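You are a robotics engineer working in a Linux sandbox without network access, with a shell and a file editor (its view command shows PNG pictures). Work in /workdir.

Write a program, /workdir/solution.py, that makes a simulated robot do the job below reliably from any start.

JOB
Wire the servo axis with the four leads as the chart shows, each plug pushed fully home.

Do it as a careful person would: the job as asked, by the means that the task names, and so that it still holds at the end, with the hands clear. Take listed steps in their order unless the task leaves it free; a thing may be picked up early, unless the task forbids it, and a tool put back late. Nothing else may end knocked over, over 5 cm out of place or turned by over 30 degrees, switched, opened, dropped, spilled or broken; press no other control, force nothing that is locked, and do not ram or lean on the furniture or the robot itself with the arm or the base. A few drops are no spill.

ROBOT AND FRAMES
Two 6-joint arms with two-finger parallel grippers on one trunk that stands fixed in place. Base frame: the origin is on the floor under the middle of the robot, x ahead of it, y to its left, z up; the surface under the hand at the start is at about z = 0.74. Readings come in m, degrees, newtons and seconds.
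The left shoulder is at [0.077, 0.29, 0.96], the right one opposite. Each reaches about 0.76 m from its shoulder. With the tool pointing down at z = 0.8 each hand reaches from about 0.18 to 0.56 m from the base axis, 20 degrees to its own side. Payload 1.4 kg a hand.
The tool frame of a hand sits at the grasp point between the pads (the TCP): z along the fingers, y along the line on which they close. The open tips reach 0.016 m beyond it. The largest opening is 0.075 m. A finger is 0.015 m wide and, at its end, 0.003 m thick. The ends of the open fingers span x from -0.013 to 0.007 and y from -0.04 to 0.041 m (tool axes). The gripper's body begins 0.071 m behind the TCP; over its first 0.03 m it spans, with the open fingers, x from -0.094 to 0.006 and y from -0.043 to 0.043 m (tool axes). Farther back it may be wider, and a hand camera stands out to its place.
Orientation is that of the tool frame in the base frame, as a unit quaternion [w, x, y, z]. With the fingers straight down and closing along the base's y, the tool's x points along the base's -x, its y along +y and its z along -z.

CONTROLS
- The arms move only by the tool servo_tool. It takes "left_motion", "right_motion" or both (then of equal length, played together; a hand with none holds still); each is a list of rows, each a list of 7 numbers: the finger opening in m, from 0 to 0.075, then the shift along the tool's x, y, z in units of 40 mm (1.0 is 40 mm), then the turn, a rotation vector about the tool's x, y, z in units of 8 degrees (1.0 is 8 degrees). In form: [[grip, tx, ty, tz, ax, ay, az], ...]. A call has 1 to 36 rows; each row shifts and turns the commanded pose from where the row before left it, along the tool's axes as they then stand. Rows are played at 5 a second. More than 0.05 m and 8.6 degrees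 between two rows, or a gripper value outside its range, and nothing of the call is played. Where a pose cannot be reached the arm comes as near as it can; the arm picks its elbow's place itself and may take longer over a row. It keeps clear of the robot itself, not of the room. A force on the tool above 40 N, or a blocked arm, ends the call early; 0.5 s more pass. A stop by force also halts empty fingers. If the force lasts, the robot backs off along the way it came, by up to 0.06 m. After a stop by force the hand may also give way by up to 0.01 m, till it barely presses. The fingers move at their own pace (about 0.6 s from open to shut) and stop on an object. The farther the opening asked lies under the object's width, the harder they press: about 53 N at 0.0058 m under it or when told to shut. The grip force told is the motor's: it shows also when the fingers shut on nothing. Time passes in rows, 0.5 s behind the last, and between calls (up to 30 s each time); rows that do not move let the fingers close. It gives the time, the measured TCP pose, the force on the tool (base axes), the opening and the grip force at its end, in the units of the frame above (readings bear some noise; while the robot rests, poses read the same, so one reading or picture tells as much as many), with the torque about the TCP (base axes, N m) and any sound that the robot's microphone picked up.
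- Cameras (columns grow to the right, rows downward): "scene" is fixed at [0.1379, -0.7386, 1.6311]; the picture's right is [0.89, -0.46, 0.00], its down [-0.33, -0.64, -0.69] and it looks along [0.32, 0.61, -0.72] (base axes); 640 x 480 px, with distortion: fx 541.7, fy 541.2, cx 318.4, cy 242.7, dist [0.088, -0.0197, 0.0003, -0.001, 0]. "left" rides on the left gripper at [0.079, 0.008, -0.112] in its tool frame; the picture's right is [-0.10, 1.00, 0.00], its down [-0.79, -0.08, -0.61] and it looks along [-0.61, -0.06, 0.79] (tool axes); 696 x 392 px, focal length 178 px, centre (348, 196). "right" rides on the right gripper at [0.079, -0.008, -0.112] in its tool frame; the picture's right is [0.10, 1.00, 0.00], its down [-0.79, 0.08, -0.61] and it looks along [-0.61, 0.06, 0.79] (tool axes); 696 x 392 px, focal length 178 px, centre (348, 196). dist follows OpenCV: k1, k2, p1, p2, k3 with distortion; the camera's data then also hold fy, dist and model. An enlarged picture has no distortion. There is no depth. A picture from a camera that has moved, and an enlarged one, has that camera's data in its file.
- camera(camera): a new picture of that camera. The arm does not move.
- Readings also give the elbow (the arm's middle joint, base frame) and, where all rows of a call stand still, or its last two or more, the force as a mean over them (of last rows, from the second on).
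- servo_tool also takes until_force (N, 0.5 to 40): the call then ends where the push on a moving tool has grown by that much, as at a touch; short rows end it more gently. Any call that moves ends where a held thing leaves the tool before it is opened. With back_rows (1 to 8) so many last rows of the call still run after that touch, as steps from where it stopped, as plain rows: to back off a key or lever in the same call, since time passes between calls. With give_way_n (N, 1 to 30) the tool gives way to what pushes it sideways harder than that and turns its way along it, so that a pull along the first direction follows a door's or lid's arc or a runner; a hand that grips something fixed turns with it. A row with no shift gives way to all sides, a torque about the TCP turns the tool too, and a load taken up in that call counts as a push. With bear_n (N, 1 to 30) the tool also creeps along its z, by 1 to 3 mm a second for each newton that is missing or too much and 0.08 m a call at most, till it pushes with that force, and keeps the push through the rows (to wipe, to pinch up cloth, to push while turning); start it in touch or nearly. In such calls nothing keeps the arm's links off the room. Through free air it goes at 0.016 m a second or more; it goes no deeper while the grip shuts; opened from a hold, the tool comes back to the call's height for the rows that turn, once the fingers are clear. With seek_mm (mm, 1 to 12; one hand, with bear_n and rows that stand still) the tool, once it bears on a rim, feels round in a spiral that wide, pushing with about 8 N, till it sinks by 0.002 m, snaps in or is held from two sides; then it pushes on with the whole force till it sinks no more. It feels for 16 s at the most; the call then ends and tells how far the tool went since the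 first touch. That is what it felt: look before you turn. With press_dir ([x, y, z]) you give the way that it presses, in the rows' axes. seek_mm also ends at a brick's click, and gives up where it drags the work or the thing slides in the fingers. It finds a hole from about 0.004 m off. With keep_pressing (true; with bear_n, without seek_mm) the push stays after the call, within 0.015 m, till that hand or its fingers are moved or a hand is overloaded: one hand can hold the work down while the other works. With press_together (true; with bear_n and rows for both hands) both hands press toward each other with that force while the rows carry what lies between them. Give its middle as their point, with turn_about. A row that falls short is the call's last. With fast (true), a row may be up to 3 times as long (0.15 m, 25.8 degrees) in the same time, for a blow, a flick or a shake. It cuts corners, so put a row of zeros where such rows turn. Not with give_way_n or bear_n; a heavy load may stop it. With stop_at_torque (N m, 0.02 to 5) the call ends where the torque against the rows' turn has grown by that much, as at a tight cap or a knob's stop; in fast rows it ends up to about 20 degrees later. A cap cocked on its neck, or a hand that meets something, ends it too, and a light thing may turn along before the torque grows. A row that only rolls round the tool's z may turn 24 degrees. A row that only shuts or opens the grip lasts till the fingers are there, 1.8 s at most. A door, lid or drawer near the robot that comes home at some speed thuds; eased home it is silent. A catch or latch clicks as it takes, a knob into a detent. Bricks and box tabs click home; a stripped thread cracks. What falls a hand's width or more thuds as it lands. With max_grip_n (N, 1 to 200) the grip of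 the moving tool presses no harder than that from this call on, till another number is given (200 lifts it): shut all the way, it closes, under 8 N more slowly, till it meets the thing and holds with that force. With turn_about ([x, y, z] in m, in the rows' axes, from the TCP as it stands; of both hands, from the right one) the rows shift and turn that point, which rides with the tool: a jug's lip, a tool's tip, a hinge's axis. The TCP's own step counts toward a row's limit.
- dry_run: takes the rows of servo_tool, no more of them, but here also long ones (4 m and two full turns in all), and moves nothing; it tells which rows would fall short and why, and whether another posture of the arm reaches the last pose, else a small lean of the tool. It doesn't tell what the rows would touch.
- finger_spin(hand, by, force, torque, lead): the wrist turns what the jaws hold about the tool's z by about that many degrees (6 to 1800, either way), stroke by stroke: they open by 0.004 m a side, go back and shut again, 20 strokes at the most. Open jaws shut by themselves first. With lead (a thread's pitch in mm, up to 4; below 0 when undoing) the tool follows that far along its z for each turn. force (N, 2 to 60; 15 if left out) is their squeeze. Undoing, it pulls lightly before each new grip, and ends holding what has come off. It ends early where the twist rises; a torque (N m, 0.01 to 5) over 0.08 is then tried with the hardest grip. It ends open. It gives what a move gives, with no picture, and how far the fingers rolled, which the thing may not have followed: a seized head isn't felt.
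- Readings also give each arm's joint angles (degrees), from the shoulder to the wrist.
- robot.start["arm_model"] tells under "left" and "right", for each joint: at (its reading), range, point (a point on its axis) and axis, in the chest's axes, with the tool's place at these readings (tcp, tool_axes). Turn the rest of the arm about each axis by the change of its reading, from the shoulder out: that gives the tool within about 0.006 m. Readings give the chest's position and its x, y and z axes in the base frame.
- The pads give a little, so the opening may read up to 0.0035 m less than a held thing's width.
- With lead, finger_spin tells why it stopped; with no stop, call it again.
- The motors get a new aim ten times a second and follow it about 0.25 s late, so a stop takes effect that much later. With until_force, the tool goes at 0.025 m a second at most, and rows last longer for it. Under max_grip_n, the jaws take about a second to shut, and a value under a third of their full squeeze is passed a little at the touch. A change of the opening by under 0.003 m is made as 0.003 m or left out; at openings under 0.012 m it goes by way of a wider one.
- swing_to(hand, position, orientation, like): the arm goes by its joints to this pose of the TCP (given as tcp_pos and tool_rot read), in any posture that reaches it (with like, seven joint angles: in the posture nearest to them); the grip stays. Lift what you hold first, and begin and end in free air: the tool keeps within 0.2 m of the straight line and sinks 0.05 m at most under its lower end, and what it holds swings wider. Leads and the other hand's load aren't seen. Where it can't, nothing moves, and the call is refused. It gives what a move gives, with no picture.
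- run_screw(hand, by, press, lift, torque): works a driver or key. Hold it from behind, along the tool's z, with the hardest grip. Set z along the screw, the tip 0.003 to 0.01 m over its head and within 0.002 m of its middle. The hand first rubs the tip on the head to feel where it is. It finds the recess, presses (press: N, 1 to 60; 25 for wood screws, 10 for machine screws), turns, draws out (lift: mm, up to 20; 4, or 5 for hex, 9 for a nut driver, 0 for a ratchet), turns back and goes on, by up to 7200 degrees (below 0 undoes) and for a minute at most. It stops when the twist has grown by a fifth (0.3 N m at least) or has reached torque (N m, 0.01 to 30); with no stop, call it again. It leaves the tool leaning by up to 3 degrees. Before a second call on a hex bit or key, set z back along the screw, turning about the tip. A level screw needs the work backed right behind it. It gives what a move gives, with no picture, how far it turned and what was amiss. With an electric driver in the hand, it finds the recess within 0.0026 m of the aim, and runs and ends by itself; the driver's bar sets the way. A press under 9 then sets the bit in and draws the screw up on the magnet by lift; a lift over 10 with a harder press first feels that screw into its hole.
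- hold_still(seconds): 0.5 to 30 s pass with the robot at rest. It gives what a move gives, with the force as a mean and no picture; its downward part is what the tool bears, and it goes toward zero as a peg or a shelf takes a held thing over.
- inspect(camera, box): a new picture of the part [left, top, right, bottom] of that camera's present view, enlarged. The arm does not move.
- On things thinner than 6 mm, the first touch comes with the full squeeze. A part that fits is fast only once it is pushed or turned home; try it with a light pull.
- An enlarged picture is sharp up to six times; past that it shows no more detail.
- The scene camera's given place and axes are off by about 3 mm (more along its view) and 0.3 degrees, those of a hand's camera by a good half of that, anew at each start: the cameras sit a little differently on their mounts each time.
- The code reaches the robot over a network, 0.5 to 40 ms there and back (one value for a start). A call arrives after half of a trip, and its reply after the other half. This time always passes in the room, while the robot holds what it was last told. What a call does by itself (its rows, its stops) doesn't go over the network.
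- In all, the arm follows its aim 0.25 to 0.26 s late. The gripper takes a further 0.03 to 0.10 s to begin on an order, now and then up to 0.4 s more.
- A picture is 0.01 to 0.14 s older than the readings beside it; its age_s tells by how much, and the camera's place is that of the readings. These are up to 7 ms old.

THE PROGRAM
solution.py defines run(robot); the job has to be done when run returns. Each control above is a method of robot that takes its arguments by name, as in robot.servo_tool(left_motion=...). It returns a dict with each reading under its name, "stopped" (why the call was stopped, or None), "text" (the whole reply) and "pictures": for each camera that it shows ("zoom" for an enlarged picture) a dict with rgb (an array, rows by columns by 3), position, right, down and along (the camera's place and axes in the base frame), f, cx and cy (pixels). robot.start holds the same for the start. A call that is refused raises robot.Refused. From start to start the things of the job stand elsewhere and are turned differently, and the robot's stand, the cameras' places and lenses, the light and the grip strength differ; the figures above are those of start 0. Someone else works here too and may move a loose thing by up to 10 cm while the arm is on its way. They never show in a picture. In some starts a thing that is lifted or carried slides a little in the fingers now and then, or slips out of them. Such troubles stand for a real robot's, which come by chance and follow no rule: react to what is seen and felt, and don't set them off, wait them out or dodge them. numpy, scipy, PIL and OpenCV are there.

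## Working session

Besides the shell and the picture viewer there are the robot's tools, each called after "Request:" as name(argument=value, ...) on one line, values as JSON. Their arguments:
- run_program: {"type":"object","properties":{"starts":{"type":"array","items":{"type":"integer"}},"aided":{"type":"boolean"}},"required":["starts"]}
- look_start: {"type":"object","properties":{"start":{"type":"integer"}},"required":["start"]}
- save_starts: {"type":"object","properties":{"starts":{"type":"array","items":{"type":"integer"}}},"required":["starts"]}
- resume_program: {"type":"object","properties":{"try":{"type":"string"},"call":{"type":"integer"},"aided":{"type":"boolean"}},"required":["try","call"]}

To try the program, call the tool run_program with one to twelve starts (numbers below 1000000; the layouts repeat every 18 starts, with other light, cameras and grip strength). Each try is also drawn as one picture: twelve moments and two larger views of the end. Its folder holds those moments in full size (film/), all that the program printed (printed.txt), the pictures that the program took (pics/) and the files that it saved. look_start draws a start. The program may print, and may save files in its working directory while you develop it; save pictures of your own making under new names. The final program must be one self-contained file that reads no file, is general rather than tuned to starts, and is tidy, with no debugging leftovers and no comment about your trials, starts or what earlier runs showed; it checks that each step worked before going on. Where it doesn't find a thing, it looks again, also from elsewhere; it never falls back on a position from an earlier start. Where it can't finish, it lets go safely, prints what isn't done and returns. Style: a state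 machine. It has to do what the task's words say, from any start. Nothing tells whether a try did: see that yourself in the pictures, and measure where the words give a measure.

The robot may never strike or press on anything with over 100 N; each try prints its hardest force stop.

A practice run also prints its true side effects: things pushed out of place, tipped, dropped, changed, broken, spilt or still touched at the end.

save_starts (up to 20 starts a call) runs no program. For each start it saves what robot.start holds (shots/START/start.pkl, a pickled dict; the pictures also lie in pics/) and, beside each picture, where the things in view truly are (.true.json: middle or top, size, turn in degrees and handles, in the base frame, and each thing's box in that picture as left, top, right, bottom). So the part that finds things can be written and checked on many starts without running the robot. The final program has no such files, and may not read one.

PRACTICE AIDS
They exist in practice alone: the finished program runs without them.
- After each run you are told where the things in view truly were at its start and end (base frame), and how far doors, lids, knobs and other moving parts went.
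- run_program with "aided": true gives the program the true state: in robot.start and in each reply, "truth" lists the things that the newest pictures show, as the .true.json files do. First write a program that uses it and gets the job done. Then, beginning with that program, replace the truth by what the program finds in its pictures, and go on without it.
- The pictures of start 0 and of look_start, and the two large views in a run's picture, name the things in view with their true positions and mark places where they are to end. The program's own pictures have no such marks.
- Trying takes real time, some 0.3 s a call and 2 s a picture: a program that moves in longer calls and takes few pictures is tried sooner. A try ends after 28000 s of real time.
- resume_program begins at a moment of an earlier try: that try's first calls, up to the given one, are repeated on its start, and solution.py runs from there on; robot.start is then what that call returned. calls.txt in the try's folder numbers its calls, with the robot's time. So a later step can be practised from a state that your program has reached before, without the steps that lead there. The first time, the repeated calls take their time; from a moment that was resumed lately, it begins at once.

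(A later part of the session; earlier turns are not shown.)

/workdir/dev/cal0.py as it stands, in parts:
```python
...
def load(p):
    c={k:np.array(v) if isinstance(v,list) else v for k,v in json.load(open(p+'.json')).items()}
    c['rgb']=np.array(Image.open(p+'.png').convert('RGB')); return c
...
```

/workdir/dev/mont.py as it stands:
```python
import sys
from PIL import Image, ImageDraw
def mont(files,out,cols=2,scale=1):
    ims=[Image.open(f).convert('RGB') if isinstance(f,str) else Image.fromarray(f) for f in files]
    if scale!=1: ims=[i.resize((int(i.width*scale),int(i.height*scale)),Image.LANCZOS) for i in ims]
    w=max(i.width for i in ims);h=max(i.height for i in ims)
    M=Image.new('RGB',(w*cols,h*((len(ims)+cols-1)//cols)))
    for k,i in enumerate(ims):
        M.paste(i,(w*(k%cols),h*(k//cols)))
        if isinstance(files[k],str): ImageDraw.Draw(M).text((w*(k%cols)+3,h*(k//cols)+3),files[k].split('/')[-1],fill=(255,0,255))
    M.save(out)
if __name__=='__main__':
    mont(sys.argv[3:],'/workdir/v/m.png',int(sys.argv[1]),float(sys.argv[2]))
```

```bash
cd /workdir && cat src/30_panel.py src/50_arm.py
```

```text
# ---------------------------------------------------------------- the devices' front panel
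# The four fronts lie in one plane. Its frame has x into the devices, y to the left and z up,
# with the origin in the drive's middle socket. The tables below are in millimetres.

SOCKET_HEIGHT = 45 * MM
# left edge, right edge, grey of the front, grey of its lettering
FRONTS = ((315, 239, 85, 200), (225, 129, 175, 40), (115, -115, 68, 205), (-129, -215, 48, 215))
OPENINGS = {"red": (18.4, 10.1), "green": (14.05, 10.1), "yellow": (17.4, 7.5), "orange": (14.0, 14.0)}
SOCKETS = {
    "supply OUT": (277.3, "red"),
    "controller PC": (199.5, "green"),
    "controller NET": (154.5, "green"),
    "drive 24 V": (88.0, "red"),
    "drive IN": (44.0, "green"),
    "drive OUT": (0.0, "green"),
    "drive ENC": (-44.0, "yellow"),
    "drive MOTOR": (-88.0, "orange"),
    "motor ENC": (-149.5, "yellow"),
    "motor MOTOR": (-194.5, "orange"),
}
# word, left end, right end, height of its middle, height of its letters
WORDS = (
    ("OUT", 288.85, 265.4, 21.7, 7.9), ("PC", 206.55, 192.25, 21.65, 7.9), ("NET", 165.45, 143.15, 21.65, 7.9),
    ("24 V", 99.65, 76.45, 21.65, 7.9), ("IN", 49.05, 39.05, 21.6, 7.9), ("OUT", 11.6, -11.85, 21.65, 7.9),
    ("ENC", -32.7, -55.45, 21.7, 7.9), ("MOTOR", -69.75, -106.7, 21.6, 7.2),
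    ("ENC", -138.15, -160.9, 21.7, 7.9), ("MOTOR", -176.2, -213.15, 21.55, 7.2),
    ("POWER", 310.5, 279.35, -29.3, 5.9), ("SUPPLY", 276.5, 243.75, -29.35, 5.9),
    ("CONTROLLER", 219.7, 134.35, -29.4, 8.5), ("AXIS", 47.35, 9.25, -29.45, 11.7),
    ("DRIVE", 2.8, -46.8, -29.45, 11.7), ("SERVO", -133.25, -168.85, -29.5, 7.2),
    ("MOTOR", -172.85, -210.35, -29.45, 7.2),
)
# the typeface: where a letter's ink begins and ends, and how far the next letter begins
LETTERS = {
    "A": (5, 142, 148), "C": (8, 140, 148), "D": (14, 139, 148), "E": (14, 129, 137), "I": (14, 43, 57),
    "L": (14, 119, 125), "M": (14, 157, 171), "N": (14, 134, 148), "O": (8, 151, 159), "P": (14, 130, 137),
    "R": (14, 144, 148), "S": (6, 129, 137), "T": (2, 123, 125), "U": (12, 135, 148), "V": (1, 135, 137),
    "W": (0, 193, 193), "X": (2, 135, 137), "Y": (3, 133, 137), "2": (7, 106, 114), "4": (3, 113, 114),
    " ": (0, 0, 57),
}
KERNING = {"TO": -4, "LY": -19, "RV": -4}


class Panel:
    """A drawing of the fronts, and the search for it in pictures."""

    LEFT, TOP, WIDTH, HEIGHT, FINE = 330, 45, 560, 100, 10

    def __init__(self):
        self.drawing = np.full((self.HEIGHT * self.FINE, self.WIDTH * self.FINE), 60, np.float32)
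        self.words, self.marks, self.scaled = [], [], {}
        for left, right, grey, _ in FRONTS:
            self.patch(left, right, 0, 80)[:] = grey
        for word in WORDS:
            self.write(*word)
        for place, colour in SOCKETS.values():
            self.outline(place, colour)

    def patch(self, left, right, middle, height):
        x0, x1, y0, y1 = (int(round(self.FINE * v)) for v in (
            self.LEFT - left, self.LEFT - right, self.TOP - middle - height / 2, self.TOP - middle + height / 2))
        return self.drawing[y0:y1, x0:x1]

    def write(self, word, left, right, middle, height):
        font = ImageFont.load_default(100)
        ink = next(front[3] for front in FRONTS if front[0] > left > front[1])
        starts = np.cumsum([0] + [LETTERS[a][2] + KERNING.get(a + b, 0) for a, b in zip(word, word[1:])])
        spans = starts[:, None] + np.array([LETTERS[letter][:2] for letter in word])
        spans = np.interp(spans, (spans[0, 0], spans[-1, 1]), (left, right))
        self.words.append(((left + right) / 2, middle, left - right + 3, height + 4))
        for letter, (begin, end) in zip(word, spans):
            if letter == " ":
                continue
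            image = Image.new("L", (160, 160))
            ImageDraw.Draw(image).text((20, 20), letter, 255, font, stroke_width=3)
            patch = self.patch(begin, end, middle, height)
            cover = cv2.resize(np.array(image.crop(image.getbbox()), np.float32) / 255, patch.shape[::-1],
                               interpolation=cv2.INTER_AREA)
            patch += cover * (ink - patch)
            self.marks.append(((begin + end) / 2, middle, max(begin - end + 2, 7), height + 3))

    def outline(self, place, colour):
        width, height = OPENINGS[colour]
        patch = self.patch(place + 12, place - 12, 0, 24)
        z, y = np.abs(np.indices(patch.shape) + 0.5 - 12 * self.FINE) / self.FINE
        beyond = np.hypot(y, z) - width / 2 if colour == "orange" else np.maximum(y - width / 2, z - height / 2)
        patch += np.clip(0.5 + (0.33 - beyond) * self.FINE, 0, 1) * (min(150, 260 - 0.8 * patch.max()) - patch)
        patch += np.clip(0.5 - (0.33 + beyond) * self.FINE, 0, 1) * (42 - patch)
        self.marks.append((place, 0, width + 3, height + 3))

    def match(self, view, frame, boxes, reach, fine, least):
        """Find each box of the drawing within reach mm of where the frame puts it.

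        Gives the boxes' middles on the panel, their pixels in the picture and their likeness.
        """
        if fine not in self.scaled:
            size = (int(self.WIDTH * fine), int(self.HEIGHT * fine))
            self.scaled[fine] = cv2.GaussianBlur(cv2.resize(self.drawing, size, interpolation=cv2.INTER_AREA),
                                                 (0, 0), 0.7)
        points, pixels, scores = [], [], []
        ry, rz = np.ceil(np.broadcast_to(reach, 2) * fine).astype(int)
        for y, z, width, height in boxes:
            corners = np.array([(0, y + a * width / 2, z + b * height / 2) for a in (-1, 1) for b in (-1, 1)]) * MM
            if not view.holds(view.pixels(frame, corners), -min(ry, rz) / 2).all():
                continue
            x0, x1 = (int(round((self.LEFT - y + a * width / 2) * fine)) for a in (-1, 1))
            y0, y1 = (int(round((self.TOP - z + a * height / 2) * fine)) for a in (-1, 1))
            ys, zs = np.meshgrid(self.LEFT - (np.arange(x0 - ry, x1 + ry) + 0.5) / fine,
                                 self.TOP - (np.arange(y0 - rz, y1 + rz) + 0.5) / fine)
            flat = sample(view.grey, view.pixels(frame, np.stack([0 * ys, ys, zs], -1) * MM))
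            score = cv2.matchTemplate(cv2.GaussianBlur(flat, (0, 0), 0.6), self.scaled[fine][y0:y1, x0:x1],
                                      cv2.TM_CCOEFF_NORMED)
            _, best, _, (a, b) = cv2.minMaxLoc(score)
            if best < least or not (0 < a < 2 * ry and 0 < b < 2 * rz):
                continue
            shift = np.array([0, a - ry + peak_shift(*score[b, a - 1:a + 2]),
                              b - rz + peak_shift(*score[b - 1:b + 2, a])]) / fine
            points.append(np.array([0, y, z]) * MM)
            pixels.append(view.pixels(frame, points[-1] - shift * MM))
            scores.append(best)
        return np.reshape(points, (-1, 3)), np.reshape(pixels, (-1, 2)), np.array(scores)

    @staticmethod
    def adjust(view, frame, points, pixels, scores, scale, prior):
        normals = np.tile(np.eye(2), (len(points), 1))
        weights = np.repeat(scores ** 4 * np.where(points[:, 2] == 0, 4.0, 1.0), 2)
        for widen in (6, 2.5, 1):
            frame, miss = fit_pose(view, frame, np.repeat(points, 2, 0), np.repeat(pixels, 2, 0), normals,
                                   weights, scale * widen, prior)
        return frame, np.hypot(*miss.reshape(-1, 2).T) < 3 * scale

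    def locate(self, view, guess, reach, doubt):
        """The panel's pose in the view and the points on it that bear this out; None if not found.

        reach is how many mm the guess may be off along the panel, doubt how many degrees it may be turned.
        """
        axis = inverse(guess) @ np.r_[view.ray(view.size / 2), 0]
        eye = inverse(guess)[:3, 3]
        aim = np.array([0, np.clip(eye[1] - eye[0] * axis[1] / max(axis[0], 0.3), -0.2, 0.3), 0])
        sharpness = view.f * MM / carry(guess, aim)[2]
        centred = guess @ pose(aim)
        prior = (centred, spread_of(np.max(reach) + 3, doubt))
        fine = float(np.clip(np.round(2 * sharpness) / 2, 1.5, 4))
        stages = [(self.marks, 3.0, fine, 0.7, 0.35), (self.marks, 1.2, fine, 0.75, 0.15)]
        if np.max(reach) > 3:
            stages[:0] = [(self.words, reach, 1.0, 0.6, 1.5), (self.words, 6.0, 1.5, 0.6, 0.7)]
        frame, backed = centred, None
        for boxes, search, scale, least, noise in stages:
            points, pixels, scores = self.match(view, frame @ pose(-aim), boxes, search, scale, least)
            if len(points) == 0:
                continue
            frame, good = self.adjust(view, frame, points - aim, pixels, scores, max(noise * sharpness, 0.25), prior)
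            backed = points[good]
        if backed is None or len(backed) < 6:
            return None
        return frame @ pose(-aim), backed

    def discover(self, view):
        """Like locate, but with no guess: it starts from the long blue front of the drive."""
        hue, saturation, value = cv2.split(cv2.cvtColor(view.rgb, cv2.COLOR_RGB2HSV))
        blue = ((np.abs(hue - 222) < 25) & (saturation > 0.35) & (value > 25)).astype(np.uint8)
        count, labels, stats, _ = cv2.connectedComponentsWithStats(blue)
        best = None
        for label in 1 + np.argsort(-stats[1:, cv2.CC_STAT_AREA])[:2]:
            spots = view.on_level(np.argwhere(labels == label)[:, ::-1], TABLE_Z + 0.04)[:, :2]
            middle = np.median(spots, axis=0)
            if not 0.2 < middle[0] < 0.8:
                continue
            for heading in np.arange(-32, 33, 8) * DEG:
                guess = pose([*middle, TABLE_Z + SOCKET_HEIGHT], level(heading))
                found = self.locate(view, inverse(view.camera) @ guess, (45, 25), 6)
                if found and (best is None or len(found[1]) > len(best[1])):
                    best = found
        return best and self.locate(view, best[0], 3, 5)


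# ---------------------------------------------------------------- the arms

class Link:
    """The line to the robot; keeps its newest readings."""

    def __init__(self, robot):
        self.robot = robot
        self.readings = robot.start

    def call(self, control, **arguments):
        reply = getattr(self.robot, control)(**arguments)
        if "left_tcp_pos" in reply:
            self.readings = reply
        return reply


class Arm:
    """One arm with its gripper and camera. Its poses are true ones, as far as it is calibrated."""

    def __init__(self, link, side):
        start = link.robot.start
        self.link, self.side = link, side
        self.sign = 1 if side == "left" else -1
        chest = pose(start["chest position"], np.array(start["chest axes"]).T)
        self.kinematics = Kinematics(start["arm_model"][side], chest)
        self.lens = View(start["pictures"][side])
        self.mount = self.given_mount = inverse(self.read_tool) @ self.lens.camera
        self.balance = np.ones(3)
        self.command, self.posture = self.read_tool, self.angles
        self.opening = self.reading("grip_width")

    def reading(self, name):
        return self.link.readings[f"{self.side}_{name}"]

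    @property
    def read_tool(self):
        w, x, y, z = self.reading("tool_rot")
        return pose(self.reading("tcp_pos"), Rotation.from_quat([x, y, z, w]).as_matrix())

    @property
    def angles(self):
        return np.radians(self.reading("joint angles"))[self.kinematics.used]

    @property
    def tool(self):
        return inverse(self.kinematics.misreading(self.angles)) @ self.read_tool

    @property
    def aim(self):
        return inverse(self.kinematics.misreading(self.posture)) @ self.command

    @property
    def camera(self):
        return self.tool @ self.mount

    def look(self, at, zoom):
        """A picture from the hand, enlarged about that point."""
        size = self.lens.size / zoom
        corner = np.clip(self.lens.pixels(inverse(self.camera), at) - size / 2, 0, self.lens.size - size)
        box = [int(round(v)) for v in (*corner, *(corner + size))]
        view = View(self.link.call("inspect", camera=self.side, box=box)["pictures"]["zoom"], self.balance)
        view.camera = self.camera
        return view

    def row(self, target):
        posture = self.kinematics.solve(target, self.posture)
        if posture is not None:
            self.posture = posture
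        command = self.kinematics.misreading(self.posture) @ target
        step = inverse(self.command) @ command
        shift, spin = step[:3, 3] / 0.04, turn_vector(step) / (8 * DEG)
        share = 1 / max(1.0, np.linalg.norm(shift) / 1.2, np.linalg.norm(spin) / 1.05)
        self.command = rigid(self.command @ pose(0.04 * share * shift, turn(8 * DEG * share * spin)))
        return [float(v) for v in (np.clip(self.opening, 0, 0.075), *(share * shift), *(share * spin))]

    def play(self, targets, rest=0, **options):
        """Go through the poses, one a row; False if the robot stopped on the way."""
        targets = list(targets) + list(targets[-1:]) * rest
        for first in range(0, len(targets), 36):
            rows = [self.row(target) for target in targets[first:first + 36]]
            if self.link.call("servo_tool", **{f"{self.side}_motion": rows}, **options)["stopped"]:
                self.command, self.posture = self.read_tool, self.angles
                return False
        return True

    def move(self, *waypoints, pace=0.02, rest=1, **options):
        """Go through the poses in straight lines, at most pace metres a row."""
        return self.play(line(self.aim, *waypoints, pace=pace), rest, **options)

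    def grip(self, opening, **options):
        self.opening = opening
        self.play([self.aim], rest=2, **options)
        return self.reading("grip_width")

    def settle(self, target, tolerance, tries=4):
        """Bring the soft arm to the pose, by aiming beyond it by what it lacks."""
        for _ in range(tries):
            distance, angle = gap(self.tool, target)
            if distance < tolerance and angle < 0.7 * DEG + 5 * tolerance:
                return True
            aim = blend(self.aim, self.aim @ inverse(self.tool) @ target, 1.0 if distance > 2 * MM else 0.7)
            if gap(aim, target)[0] > 0.015 or not self.move(aim, pace=0.008):
                return False
        return gap(self.tool, target)[0] < 2 * tolerance

    def press(self, held, forces, at):
        """Stay at the pose while pressing with these forces, one a row, at that point."""
        angles = self.angles
        return self.play([self.kinematics.shift(angles, self.kinematics.lead(angles, force, at)) @ held
                          for force in forces])


class Calibration:
    """Finds the joints' offsets, the cameras' mounts and the panel's place from sightings of the panel."""

    SPREAD = np.r_[np.full(6, 2.5 * DEG), spread_of(1.8, 0.2)]

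    def __init__(self, arms):
        self.arms, self.sightings, self.unknowns = arms, [], None

    @property
    def panel(self):
        x, y, heading = self.unknowns[:3]
        return pose([x, y, TABLE_Z + SOCKET_HEIGHT], level(heading))

    def add(self, arm, seen, points):
        """Take in the panel's pose in the arm's camera, and the points on it that bore this out."""
        if self.unknowns is None:
            first = arm.camera @ seen
            self.unknowns = np.r_[first[:2, 3], heading_of(first), np.zeros(12 * len(self.arms))]
        middle = pose(points.mean(axis=0))
        self.sightings.append((arm, arm.angles, arm.read_tool, middle, seen @ middle))
        fit = least_squares(self.misses, self.unknowns, loss="soft_l1", f_scale=2, x_scale=0.01, max_nfev=12)
        self.misses(fit.x)

    def misses(self, unknowns):
        self.unknowns = unknowns
        own = unknowns[3:].reshape(-1, 12)
        for arm, values in zip(self.arms, own):
            arm.kinematics.offsets = values[:6]
            arm.mount = arm.given_mount @ pose(values[6:9], turn(values[9:]))
        misses, panel = [(own / self.SPREAD).ravel()], self.panel
        for arm, angles, read, middle, seen in self.sightings:
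            error = inverse(arm.kinematics.misreading(angles) @ panel @ middle) @ read @ arm.mount @ seen
            misses.append(np.r_[error[:3, 3], cv2.Rodrigues(error[:3, :3])[0].ravel()] / spread_of(1.0, 0.35))
        return np.concatenate(misses)
```

```bash
cd /workdir && cat src/40_plug.py
```

```text
# ---------------------------------------------------------------- the plugs
# A plug's frame has x along its nose, y across its width and z up, with the origin in the
# shoulder that lies against the panel once it is home. Sizes are in millimetres.

def box(begin, end, width, height, rounding=0.0):
    corners = np.array([(x, a * (width / 2 - rounding), b * (height / 2 - rounding))
                        for x in (begin + rounding, end - rounding) for a in (-1, 1) for b in (-1, 1)])
    if rounding:
        octant = np.array([(a, b, 4 - a - b) for a in range(5) for b in range(5 - a)], float)
        octant *= rounding / np.linalg.norm(octant, axis=1, keepdims=True)
        corners = np.concatenate([corner + octant * np.sign(corner - corners.mean(0)) for corner in corners])
    return corners * MM


def lathe(*rings):
    """A round part from its rings, each as its place along x and its diameter."""
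    around = np.linspace(0, 2 * np.pi, 32, endpoint=False)
    return np.concatenate([np.c_[np.full(32, x), d / 2 * np.cos(around), d / 2 * np.sin(around)]
                           for x, d in rings]) * MM


class Part:
    """A convex piece of a plug; look is "colour", "black" or "other"."""

    def __init__(self, points, look):
        self.points, self.look = points, look
        self.planes = np.unique(ConvexHull(points).equations.round(6), axis=0)

    def hides(self, eye, points, grown):
        """Which points the part, grown by that much, hides from the eye."""
        start = self.planes[:, :3] @ eye + self.planes[:, 3] - grown
        rate = (points - eye) @ self.planes[:, :3].T
        with np.errstate(divide="ignore", invalid="ignore"):
            crossing = -start / rate
        enters = np.where(rate < 0, crossing, 0).max(axis=1)
        leaves = np.where(rate > 0, crossing, 1).min(axis=1)
        return enters < leaves


class Kind:
    """The shape and colour of one lead's plugs."""

    def __init__(self, name, hues, tint, width, height, length, nose, parts):
        self.name, self.hues, self.tint = name, hues, np.array(tint, np.float32)
        self.width, self.height, self.length, self.nose = (v * MM for v in (width, height, length, nose))
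        self.parts = [Part(points, look) for points, look in parts]
        self.round = name == "orange"
        self.rolls = (0.0,) if self.round else (0.0, np.pi / 2)

    def mask(self, view):
        """Where the picture has this lead's colour."""
        hue, saturation, value = cv2.split(cv2.cvtColor(view.rgb, cv2.COLOR_RGB2HSV))
        low, high = self.hues
        return ((hue - low) % 360 < high - low) & (saturation > 0.45) & (saturation * value > 22)


def make_kinds(d):
    def boxy(name, hues, tint, v, nose_look):
        width, height, length, rounding, nose, nose_width, nose_height, tail, root, end = v
        return Kind(name, hues, tint, width, height, length, nose, [
            (box(-length, 0, width, height, rounding), "colour"),
            (box(0, nose, nose_width, nose_height), nose_look),
            (lathe((-length, root), (-length - tail, end)), "black")])
    kinds = {}
    if "red" in d: kinds["red"] = boxy("red", (-20, 11), (1, -0.5, -0.5), d["red"], "colour")
    if "green" in d: kinds["green"] = boxy("green", (100, 165), (-0.6, 1, -0.4), d["green"], "other")
    if "yellow" in d: kinds["yellow"] = boxy("yellow", (39, 68), (0.5, 0.5, -1), d["yellow"], "other")
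    if "orange" in d:
        dia, length, rear, cone, ring0, ring1, ringd, nose, nosed, tail, root, end = d["orange"]
        kinds["orange"] = Kind("orange", (12, 38), (1, -0.2, -0.8), dia, dia, length, nose, [
            (lathe((-length, rear), (-cone, dia), (-ring0, dia)), "colour"),
            (lathe((0, nosed), (nose, nosed)), "other"),
            (lathe((-length, root), (-length - tail, end)), "black"),
            (lathe((-ring0, ringd), (0, ringd)), "other")])
    return kinds


DIMS = {"red": [22, 16, 28, 1.5, 10, 16.5, 8.5, 10, 9, 6], "green": [15, 15, 27, 1.5, 14, 12, 8, 10, 8, 5],
        "yellow": [26, 15, 31, 1.5, 10, 15.5, 6, 10, 8, 5], "orange": [20, 34, 14, 23, 7, 1, 20, 12, 12, 10, 10, 7]}
KINDS = make_kinds(DIMS)


def outline_points(view, frame, kind):
    """Points on the visible outlines of a plug's parts, their outward normals in the picture, and their parts."""
    eye = inverse(frame)[:3, 3]
    points, normals, owners = [], [], []
    for index, part in enumerate(kind.parts):
        pixels = view.pixels(frame, part.points)
        ring = cv2.convexHull(pixels.astype(np.float32), returnPoints=False).ravel()
        after = np.roll(ring, -1)
        edges = pixels[after] - pixels[ring]
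        lengths = np.maximum(np.hypot(*edges.T), 1e-9)
        ends = np.cumsum(lengths)
        stations = np.arange(0.5, ends[-1], max(2.0, view.f / np.linalg.norm(eye) * 0.7 * MM))
        on = np.searchsorted(ends, stations)
        share = ((ends[on] - stations) / lengths[on])[:, None]
        found = share * part.points[ring[on]] + (1 - share) * part.points[after[on]]
        outward = edges[on][:, ::-1] * (1, -1) / lengths[on, None]
        outward *= np.sign(np.sum(outward * (pixels[ring[on]] - pixels.mean(0)), axis=1))[:, None]
        nearer = found + 0.6 * MM * (eye - found) / np.linalg.norm(eye)
        free = np.ones(len(found), bool)
        for other in kind.parts:
            if other is not part:
                free &= ~other.hides(eye, nearer, 0.1 * MM)
        points.append(found[free])
        normals.append(outward[free])
        owners.append(np.full(free.sum(), index))
    return np.concatenate(points), np.concatenate(normals), np.concatenate(owners)


def find_edges(view, frame, kind, reach):
    """Look across the plug's outline for the picture's edges, up to reach pixels to either side.

    Gives the outline's points, normals and parts, the edges' pixels and how clear each edge is (0 to 1).
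    """
    points, normals, owners = outline_points(view, frame, kind)
    pixels = view.pixels(frame, points)
    inside = view.holds(pixels, 3)
    points, normals, owners, pixels = points[inside], normals[inside], owners[inside], pixels[inside]
    if len(points) == 0:
        return points, normals, owners, pixels, np.zeros(0)
    steps = np.arange(-int(reach) - 4, int(reach) + 5)
    lines = pixels[:, None] + steps[:, None] * normals[:, None]
    along = (normals[:, ::-1] * (1, -1))[:, None]
    rgb = sum(sample(view.rgb, lines + side * along) for side in (-1, 0, 1)) / 3
    rgb = cv2.GaussianBlur(rgb, (5, 1), 0.9)
    outer, inner = rgb[:, 3:-1] + rgb[:, 4:], rgb[:, 1:-3] + rgb[:, :-4]
    total = (outer + inner).mean(axis=2) + 40
    tinted = (inner - outer) @ kind.tint / total
    darker = (outer - inner).max(axis=2) / total * (inner.max(axis=2) < 1.1 * inner.min(axis=2) + 60)
    changed = np.abs((outer - inner).mean(axis=2)) / total
    looks = np.array([part.look for part in kind.parts])[owners][:, None]
    strength = np.where(looks == "colour", tinted, np.where(looks == "black", darker, changed))
    offsets = steps[2:-2]
    peaks = (strength[:, 1:-1] >= strength[:, :-2]) & (strength[:, 1:-1] >= strength[:, 2:])
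    best = 1 + np.argmax(peaks * strength[:, 1:-1] / (1 + (offsets[1:-1] / reach) ** 2), axis=1)
    rows = np.arange(len(points))
    height = strength[rows, best]
    found = offsets[best] + peak_shift(strength[rows, best - 1], height, strength[rows, best + 1])
    clear = np.clip((height - 0.03) / 0.15, 0, 1) * peaks[rows, best - 1]
    return points, normals, owners, pixels + found[:, None] * normals, clear


def track_plug(view, frame, kind, prior, reach):
    """Fit the plug to the picture from a pose that is up to reach metres off.

    Gives the pose and the share of the coloured body's visible outline that lies on an edge.
    """
    sharpness = view.f / frame[2, 3]
    last = max(1.5, 0.5 * MM * sharpness)
    support = 0.0
    for search in np.r_[np.geomspace(max(reach * sharpness, last), last, 5), last]:
        points, normals, owners, targets, clear = find_edges(view, frame, kind, search)
        if np.sum(owners == 0) < 8:
            return frame, 0.0
        plain = np.array([part.look == "other" for part in kind.parts])[owners]
        weights = clear * np.where(plain, 0.5 if search < 1.5 * MM * sharpness else 0.1, 1.0) / 4
        frame, miss = fit_pose(view, frame, points, targets, normals, weights, max(search / 4, 0.5), prior)
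        support = np.mean(((np.abs(miss) < last) & (clear > 0.2))[owners == 0])
    return frame, support


def likeness(view, frame, kind, coloured, dark):
    """How well the plug's body covers coloured pixels, its sleeve dark ones and its nose neither (1 at best)."""
    hulls = [cv2.convexHull(view.pixels(frame, part.points).astype(np.float32))[:, 0] for part in kind.parts]
    low = np.clip(np.floor(np.concatenate(hulls).min(axis=0)), 0, view.size - 1).astype(int)
    high = np.clip(np.ceil(np.concatenate(hulls).max(axis=0)) + 1, low + 1, view.size).astype(int)
    labels = np.zeros((high - low)[::-1], np.uint8)
    eye = inverse(frame)[:3, 3]
    for index in np.argsort([-abs(eye[0] - part.points[:, 0].mean()) for part in kind.parts]):
        mark = 1 + ("colour", "black", "other").index(kind.parts[index].look)
        cv2.fillConvexPoly(labels, np.round(8 * (hulls[index] - low)).astype(np.int32), mark, shift=3)
    window = np.s_[low[1]:high[1], low[0]:high[0]]
    coloured, dark = coloured[window], dark[window]
    score = np.sum(2.0 * coloured[labels == 1] - 1) + 2 * np.sum(2.0 * dark[labels == 2] - 1)
    return (score - np.sum(coloured[labels == 3])) / max(cv2.contourArea(hulls[0]), 1)


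def find_plugs(view, kind):
    """The plugs of that kind that lie on the table in the view, each as its pose in the base frame."""
    coloured = cv2.morphologyEx(kind.mask(view).astype(np.uint8), cv2.MORPH_CLOSE, np.ones((3, 3)))
    spots = view.on_level(np.indices(coloured.shape)[::-1].transpose(1, 2, 0), TABLE_Z + kind.height / 2)
    depth = (spots - view.camera[:3, 3]) @ view.camera[:3, 2]
    thickness = cv2.distanceTransform(coloured, cv2.DIST_L2, 5) * depth / view.f
    on_table = (np.abs(spots[..., 0] - 0.52) < 0.34) & (np.abs(spots[..., 1]) < 0.75)
    count, labels, _, middles = cv2.connectedComponentsWithStats(
        ((thickness > 0.33 * kind.height) & on_table).astype(np.uint8))
    plugs = []
    for label in range(1, count):
        blob = labels == label
        if thickness[blob].max() > 25 * MM:
            continue
        dark = (view.rgb.max(axis=2) < 0.45 * np.median(view.rgb[blob].max(axis=1))) & (coloured == 0)
        middle = view.on_level(middles[label], TABLE_Z + kind.height / 2)
        guesses = [inverse(view.camera) @ pose(middle, level(heading, 0, roll)) @ pose([kind.length / 2, 0, 0])
                   for heading in np.arange(0, 360, 15) * DEG for roll in kind.rolls]
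        guesses.sort(key=lambda guess: -likeness(view, guess, kind, coloured, dark))
        fits = [track_plug(view, guess, kind, (guess, spread_of(8, 12)), 5 * MM) for guess in guesses[:3]]
        scores = [support + likeness(view, frame, kind, coloured, dark) for frame, support in fits]
        best = int(np.argmax(scores))
        plugs.append((view.camera @ fits[best][0], fits[best][1], scores[best]))
    return plugs
```

```bash
cd /workdir && cat dev/build.sh dev/devlog.py dev/lib.py && cat dev/e13.py
```

```text
#!/bin/bash
# usage: dev/build.sh [experiment.py]
cd /workdir
if [ -n "$1" ]; then cat src/[0-9]*.py dev/devlog.py "$@" > solution.py; else cat src/[0-9]*.py > solution.py; fi
python3 -m py_compile solution.py && rm -rf __pycache__


import pickle
np.set_printoptions(precision=2, suppress=True, linewidth=200)
LOG = []
NOTES = {}
_call = Link.call
def _logged(self, control, **k):
    o = _call(self, control, **k)
    LOG.append(dict(name=control, args=k, out=o, readings={a: b for a, b in self.readings.items() if a not in ('pictures', 'truth', 'text', 'arm_model')}, notes=dict(NOTES)))
    return o
Link.call = _logged
_look = Arm.look
def _looked(self, *a, **k):
    v = _look(self, *a, **k); LOG[-1].update(camera=v.camera, balance=self.balance, side=self.side, tool=self.tool); return v
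Arm.look = _looked
def show(T): return f"{T[:3,3]*1000} {turn_vector(T)/DEG}"
def save(robot):
    for e in LOG:
        for p in (e['out'].get('pictures') or {}).values():
            if isinstance(p['rgb'], np.ndarray): p['shape'] = p['rgb'].shape; p['sum'] = int(p['rgb'].sum()); p['rgb'] = None
    pickle.dump(dict(start=robot.start, log=LOG), open('log.pkl', 'wb'))
def truth_plugs(link):
    out = {}
    for e in [link.robot.start] + [x['out'] for x in LOG]:
        for t in e.get('truth', []):
            if 'plug' in t['name']: out[t['name'], tuple(round(c, 2) for c in t['centre'])] = t
    return list(out.values())
def true_frame(t):
    k = KINDS[t['name'].split()[0]]; R = level((t['yaw'] + 90) * DEG, (90 - t['tilt']) * DEG)
    return pose(np.array(t['centre']) + R @ [(k.length - k.nose) / 2, 0, 0], R)
import pickle,time,sys,glob,json,os
for _f in sorted(glob.glob('/workdir/src/[1-4]*.py')): exec(compile(open(_f).read(),_f,'exec'))
np.set_printoptions(precision=2,suppress=True,linewidth=200)
sys.path.insert(0,'/workdir/dev')
from mont import mont
def draw_plug(view,frame,kind,im=None,up=1):
    if im is None: im=cv2.resize(view.rgb.clip(0,255).astype(np.uint8),None,fx=up,fy=up,interpolation=cv2.INTER_CUBIC)
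    p,n,o=outline_points(view,frame,kind)
    for u,k in zip((view.pixels(frame,p)+.5)*up-.5,o): cv2.circle(im,tuple((u*16).round().astype(int).tolist()),14,[(0,255,255),(255,0,255),(0,80,255),(0,255,0)][k],-1,cv2.LINE_AA,4)
    return im
def loadpic(p):
    c={k:np.array(v) if isinstance(v,list) else v for k,v in json.load(open(p+'.json')).items()}
    c['rgb']=np.array(Image.open(p+'.png').convert('RGB')); return c
def true_frame(t):
    k=KINDS[t['name'].split()[0]];R=level((t['yaw']+90)*DEG,(90-t['tilt'])*DEG)
    return pose(np.array(t['centre'])+R@[(k.length-k.nose)/2,0,0],R)
def loadrun(d):
    L=pickle.load(open(d+'/log.pkl','rb'))
    files=[f for f in sorted(glob.glob(d+'/pics/*.png')) if not f.split('/')[-1].startswith('000_')]
    pics=[p for e in L['log'] for p in (e['out'].get('pictures') or {}).values()]
    assert len(files)==len(pics),(len(files),len(pics))
    class Lazy(dict):
        def __getitem__(s,k):
            return np.array(Image.open(s['file']).convert('RGB')) if k=='rgb' else dict.__getitem__(s,k)
    i=0
    for e in L['log']:
        for k,p in (e['out'].get('pictures') or {}).items():
            e['pic']=Lazy(p,file=files[i]);i+=1
    return L['start'],L['log']
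def all_truth(start,log):
    out={}
    for e in [start]+[x['out'] for x in log]:
        for t in e.get('truth',[]):
            if 'lead' not in t['name']: out[t['name'],tuple(round(c,2) for c in t['centre'])]=t
    return list(out.values())
def tool_of(r,side):
    w,x,y,z=r[side+'_tool_rot']; return pose(r[side+'_tcp_pos'],Rotation.from_quat([x,y,z,w]).as_matrix())
def show(T): return f"{T[:3,3]*1000} {turn_vector(T)/DEG}"
def view_of(e):
    v=View(e['pic'],e.get('balance',np.ones(3)))
    if 'camera' in e: v.camera=e['camera']
    return v
def hpr(F): return np.array([heading_of(F),np.arcsin(F[2,0]),np.arctan2(F[2,1],F[2,2])])/DEG


def scene_zoom(link, point, half=40):
    p = link.robot.start['pictures']['scene']; v = View(p)
    u = v.pixels(inverse(v.camera), np.array(point))
    link.call('inspect', camera='scene', box=[int(u[0]-half*4/3), int(u[1]-half), int(u[0]+half*4/3), int(u[1]+half)])
def show(T): return f"{T[:3,3]*1000} {turn_vector(T)/DEG}"
def blob_start(v, k, T):
    size = int(0.009 * v.f / T[2, 3])
    m = cv2.morphologyEx(k.mask(v).astype(np.uint8), cv2.MORPH_OPEN, np.ones((size, size)))
    n, lab, st, cen = cv2.connectedComponentsWithStats(m)
    c = carry(T, [-k.length / 2, 0, 0]); u = v.pixels(np.eye(4), c)
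    i = 1 + np.argmin(np.hypot(*(cen[1:] - u).T))
    T = T.copy(); T[:3, 3] += v.ray(cen[i]) * c[2] - c
    return T
def brief(a):
    r=a.link.readings
    extra=[l for l in r['text'].split('\n') if not l.startswith(('left_','right_','chest','time','right joints','left joints'))]
    return f"t={r['time']} tool {a.tool[:3,3]*1000} aim {a.aim[:3,3]*1000} F {a.force} mean {r.get(a.side+'_mean force')} w {a.reading('grip_width')} {extra}"
def run(robot):
    link=Link(robot);L,R=[Arm(link,s) for s in('left','right')]; panel=Panel()
    try:
        L.move(pose([.30,.36,1.0],tool_axes(40*DEG)),pace=.04)
        a=R; a.opening=.045
        a.move(pose([.33,a.sign*.08,.93],tool_axes(-a.sign*10*DEG,45*DEG)),rest=1,pace=.04)
        v=a.look(1.8,[0,-.4,1]); P=v.camera@panel.discover(v)[0]; print('panel',show(P))
        t=min((t for t in truth_plugs(link) if t['name']=='yellow plug'),key=lambda t:t['centre'][0])
        k=KINDS['yellow'];F=true_frame(t)
        G=pose([-.031,0,.0105],tool_axes(0,46*DEG))
        U=F@G;U[2,3]=.92
        a.move(U)
        for h in (.06,.025):
            a.move(pose([0,0,h])@F@G,rest=1)
            T=inverse(a.tool@a.mount)@F
            v=a.look(3,carry(T,[-.015,0,0]))
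            T=blob_start(v,k,T)
            for r in (6,3): T,s=track_plug(v,T,k,(T,spread_of(10,6)),r*MM)
            F=v.camera@T;print('plug',s,show(F))
        a.move(F@G,pace=.008,rest=1);print('settle',a.settle(F@G,1.5*MM),a.force)
        T=inverse(a.tool@a.mount)@F
        print('grip',a.grip(0.0))
        a.move(pose([0,0,.1])@a.aim,rest=1)
        v=a.look(6,carry(T,[-.015,0,0]))
        T,s=track_plug(v,T,k,(T,spread_of(3,6)),3*MM);print('in hand',s,show(inverse(a.mount@T)))
        G=inverse(a.mount@T)
        S=P@pose([0,SOCKETS['drive ENC'][0]*MM,0])
        def measure(reach=3):
            nonlocal T,G,P,S
            v=a.look(6,carry(T,[-.015,0,0]))
            T,s=track_plug(v,T,k,(T,spread_of(3,6)),2*MM);G=inverse(a.mount@T)
            v=a.look(2.5,carry(T,[0,0,0]))
            f=panel.locate(v,inverse(v.camera)@P,reach,4)
            P=v.camera@f[0];S=P@pose([0,SOCKETS['drive ENC'][0]*MM,0])
            print(round(s,2),len(f[1]),'plug in socket',show(inverse(S)@v.camera@T),'G',show(G))
        a.move(pose([0,0,.05])@S@pose([-.07,0,0])@G,S@pose([-.04,0,0])@G,rest=1)
        measure(15)
        a.move(S@pose([-.014,0,0])@G,pace=.008,rest=1);measure()
        a.settle(S@pose([-.014,0,0])@G,.7*MM);measure();print(brief(a))
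        K=np.array([80,80,80,10,10,10.])
        def loaded(target,force,q):
            t,pts,ax=a.kinematics.forward(q)
            at=carry(t@inverse(G),[0,0,0])
            dq=np.sum(ax*np.cross(at-pts,force),axis=1)/K
            return a.kinematics.forward(q+dq)[0]@inverse(t)@target
        def where():
            nonlocal P,S
            v=a.look(2.5,carry(T,[0,0,0]))
            P=v.camera@panel.locate(v,inverse(v.camera)@P,3,4)[0];S=P@pose([0,SOCKETS['drive ENC'][0]*MM,0])
            X=inverse(S)@v.camera@T
            return np.r_[carry(X,[.012,0,0])*1000,turn_vector(X)/DEG]
        def extra(): return [l for l in link.readings['text'].split('\n') if not l.startswith(('left_','right_','chest','time','right joints','left joints'))]
        a.move(pose(S[:3,0]*.002)@a.aim,pace=.002,rest=1);base=a.tool;q=a.angles;print(where(),a.force)
        for f in (12,16,20,25,30,34):
            n=int(f/4)+1;base=a.tool;q=a.angles
            up=list(np.linspace(0,f,n+1)[1:])
            rows=[a.row(loaded(base,S[:3,0]*g,q)) for g in up+[f]*4+up[::-1][1:]+[0]]
            ok=a.play(rows)
            print(f,'read',(inverse(S)@a.tool@inverse(G))[:3,3]*1000,'seen',where(),'F',a.force,link.readings['time'],extra())
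        print('rest',where(),a.force);measure();base=a.tool;a.move(base)
        a.move(*[loaded(base,S[:3,0]*g,q) for g in (-1,-2,-3,-4)],rest=3);print('pull',where(),a.force,extra())
        a.move(base,rest=2);a.grip(.034);a.move(pose([-.03,0,.05])@base,pace=.01,rest=1);a.look(3,carry(T,[0,0,0]));scene_zoom(link,S[:3,3],50)
    finally: save(robot)
```

```bash
cd /workdir && cat dev/e14.py dev/e15.py dev/t_find.py; ls -la --time-style=full-iso runs/018_start0 runs/017_start0 runs/016_start0 | grep -E "log.pkl|printed"; python3 - <<'E'
import pickle
s=pickle.load(open('shots/0/start.pkl','rb'))
print(s['arm_model']['left'])
E
```

```text
def run(robot):
    link=Link(robot);arms=[Arm(link,s) for s in('left','right')];panel=Panel();cal=Calibration(arms)
    def park(a): a.move(pose([.28,a.sign*.38,1.0],tool_axes(a.sign*30*DEG)),pace=.04)
    try:
        for a in arms: park(a)
        for a in arms:
            s=a.sign;NOTES['tag']='panel'
            a.move(pose([.33,s*.08,.93],tool_axes(-s*10*DEG,45*DEG)),pace=.04)
            v=a.look(carry(a.camera,[0,-.4,1]),1.8)
            g=np.median(sample(v.rgb,v.pixels(inverse(v.camera),np.stack(np.meshgrid(np.linspace(.36,.44,20),np.linspace(-.1,.1,20),[TABLE_Z]),-1)[:,:,0])).reshape(-1,3),axis=0)
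            a.balance=g.mean()/g
            cal.add(a,*panel.discover(v))
            for place,heading,tilt,lean,aim in (((-.12,.20,.11),-45,35,0,.07),((-.11,.08,.07),0,40,25,.07),((-.11,-.03,.10),40,25,0,.06),((-.17,.08,.19),0,15,-15,.05),((-.08,.24,.14),0,5,0,.15),((-.075,.04,.03),0,45,0,.04)):
                P=cal.panel
                T=P@pose(np.multiply(place,(1,s,1))+[0,.03,0],tool_axes(s*heading*DEG,tilt*DEG,s*lean*DEG))
                q=a.kinematics.solve(T,a.angles)
                if q is None or a.kinematics.margin(q)<3*DEG: print('skip',place);continue
                a.move(T,pace=.04)
                v=a.look(carry(P,[0,s*aim+.03,0]),2)
                f=panel.locate(v,inverse(v.camera)@P,25,5)
                if f is None: print('lost',place);continue
                cal.add(a,*f)
            NOTES['tag']='over'
            a.move(pose([.33,s*.2,.98],tool_axes(0,20*DEG)),pose([.40,s*.40,1.0],tool_axes(s*15*DEG,20*DEG)),pace=.04)
            a.look(carry(a.camera,[0,-.4,1]),1.4)
            a.move(pose([.46,s*.36,1.0],tool_axes(s*80*DEG,-5*DEG)),pace=.04)
            a.look(carry(a.camera,[0,-.4,1]),1.4)
            NOTES['tag']='plug';done=set()
            for t in sorted(truth_plugs(link),key=lambda t:t['centre'][0]):
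                if t['centre'][1]*s<0 or t['name'] in done: continue
                done.add(t['name']);F=true_frame(t);hd=heading_of(F)
                if t['centre'][0]>.45 and abs(t['centre'][1]-cal.panel[1,3]-.05)<.40: continue
                for tilt,h,dh in((10,.05,0),(40,.05,35),(46,.02,0)):
                    T=pose(carry(F,[-.03,0,h]),tool_axes(hd-s*dh*DEG,tilt*DEG))
                    q=a.kinematics.solve(T,a.angles)
                    if q is None or a.kinematics.margin(q)<5*DEG: continue
                    NOTES['plug']=t
                    U=T.copy();U[2,3]=.88;V=a.aim;V[2,3]=max(V[2,3],.88)
                    a.move(V,U,T,pace=.035)
                    a.look(carry(F,[-.015,0,0]),5)
                V=a.aim;V[2,3]=max(V[2,3],.92);a.move(V)
            NOTES.clear();park(a)
        m=cal.misses(cal.unknowns)
        print('rms',np.sqrt(np.mean(m[24:].reshape(-1,6)**2,axis=0)),len(cal.sightings),show(cal.panel))
        LOG[-1]['notes']['panel']=cal.panel;LOG[-1]['notes']['unknowns']=cal.unknowns
    finally: save(robot)


def run(robot):
    link=Link(robot);arms=[Arm(link,s) for s in('left','right')];panel=Panel();cal=Calibration(arms)
    def park(a): a.move(pose([.26,a.sign*.42,1.0],tool_axes(a.sign*30*DEG)),pace=.04)
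    rng=np.random.default_rng(1)
    try:
        for a in arms: park(a)
        for a in arms:
            s=a.sign;NOTES['tag']='panel'
            a.move(pose([.33,s*.08,.93],tool_axes(-s*10*DEG,45*DEG)),pace=.04)
            v=a.look(carry(a.camera,[0,-.4,1]),1.8)
            f=panel.discover(v);cal.add(a,*f);LOG[-1]['seen']=f
            n=0
            while n<30:
                P=cal.panel
                T=pose([rng.uniform(.25,.43),s*rng.uniform(-.2,.45),rng.uniform(.82,.98)],tool_axes(rng.uniform(-100,100)*DEG,rng.uniform(-10,55)*DEG,rng.uniform(-30,30)*DEG))
                C=T@a.mount;aim=carry(P,[0,np.clip(carry(inverse(P),C[:3,3])[1],-.1,.2),0]);c=carry(inverse(C),aim)
                if c[2]<.1 or abs(c[0]/c[2])>1.1 or not -.85<c[1]/c[2]<-.1 or np.linalg.norm(c)>.36 or C[0,3]>P[0,3]-.11 or C[2,3]<.81: continue
                if carry(T,[-.094,0,-.047])[0]>P[0,3]-.03 and carry(T,[-.094,0,-.047])[2]<.88: continue
                q=a.kinematics.solve(T,a.angles)
                if q is None or a.kinematics.margin(q)<8*DEG: continue
                k=int(np.abs(q-a.posture).max()/(5*DEG))+3
                path=[a.kinematics.forward(a.posture+(q-a.posture)*u)[0] for u in np.linspace(0,1,k)[1:]]
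                pts=np.concatenate([carry(t,[[0,0,.016],[-.094,.06,-.047],[-.094,-.06,-.047],[.09,0,-.12]]) for t in path])
                if pts[:,2].min()<.785 or np.any((pts[:,0]>P[0,3]-.03)&(pts[:,2]<.87)) or pts[:,0].max()>.56: continue
                a.play(path,rest=1);n+=1
                v=a.look(aim,2.2)
                f=panel.locate(v,inverse(v.camera)@P,25,5)
                if f is None or len(f[1])<12: continue
                LOG[-1]['seen']=f
                if n<10: cal.add(a,*f)
            U=a.aim;U[2,3]=.97;a.move(U,pose([.3,s*.2,.98],tool_axes(0,20*DEG)),pace=.04)
            NOTES['tag']='over'
            a.move(pose([.44,s*.36,.95],tool_axes(s*80*DEG,-5*DEG)),pace=.04)
            a.look(carry(a.camera,[0,-.4,1]),1.6)
            NOTES.clear();park(a)
    finally: save(robot)
exec(open('/workdir/dev/lib.py').read())
for d in sys.argv[1:]:
    s,log=loadrun(d);truth=all_truth(s,log);print(d)
    for e in log:
        if 'pic' in e and e['notes'].get('tag') in('over','plug'):
            v=view_of(e);t0=time.time()
            for k in KINDS.values():
                if e['notes']['tag']=='plug' and k.name not in e['notes']['plug']['name']: continue
                for F,sup,sc in find_plugs(v,k):
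                    c=carry(F,[(k.nose-k.length)/2,0,0])
                    t=min((t for t in truth if t['name']==k.name+' plug'),key=lambda t:np.linalg.norm(c-t['centre']))
                    if e['notes']['tag']=='plug' and t is not e['notes']['plug'] and t!=e['notes']['plug']: continue
                    a=hpr(F);a[0]=wrap((a[0]-t['yaw']-90)*DEG)/DEG
                    print(e['notes']['tag'],e['pic']['file'][-12:-9],k.name,f'{sup:.2f} {sc:.2f}',((c-t['centre'])*1000).round(),a.round(1))
-rw-r--r--  1 agent agent 2756264 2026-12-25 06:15:19.106077006 +0000 log.pkl
-rw-r--r--  1 agent agent    1893 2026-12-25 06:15:11.654076734 +0000 printed.txt
-rw-r--r--  1 agent agent 2768238 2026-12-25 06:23:37.078095207 +0000 log.pkl
-rw-r--r--  1 agent agent     107 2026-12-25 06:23:37.062095206 +0000 printed.txt
-rw-r--r--  1 agent agent 3150948 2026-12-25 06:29:58.994655937 +0000 log.pkl
-rw-r--r--  1 agent agent       0 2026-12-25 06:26:10.264944820 +0000 printed.txt
{'at': [30.34, 14.55, 0.0, 84.96, 80.63, 90.24, 30.26], 'range': [[-148.0, 173.0], [-88.0, 118.0], [0.0, 0.0], [2.0, 175.0], [-88.0, 88.0], [2.0, 178.0], [-118.0, 118.0]], 'point': [[0.06, 0.3, -0.0409], [0.0772, 0.2899, 0.0], [0.0772, 0.2899, 0.0], [0.1345, 0.2564, 0.2555], [0.3516, 0.1293, 0.2742], [0.3856, 0.1095, 0.2001], [0.3515, 0.1296, 0.1649]], 'axis': [[0.0, 0.0, -1.0], [0.5051, 0.8631, 0.0], [0.0, 0.0, 0.0], [0.5051, 0.8631, 0.0], [0.5051, 0.8631, 0.0], [0.8631, -0.5051, -0.0025], [0.0001, -0.0048, 1.0]], 'slides': [False, False, False, False, False, False, False], 'tcp': [0.3074, 0.1303, 0.0339], 'tool_axes': [[-1.0, 0.0014, 0.0001], [0.0013, 1.0, 0.0048], [-0.0001, 0.0048, -1.0]]}
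```

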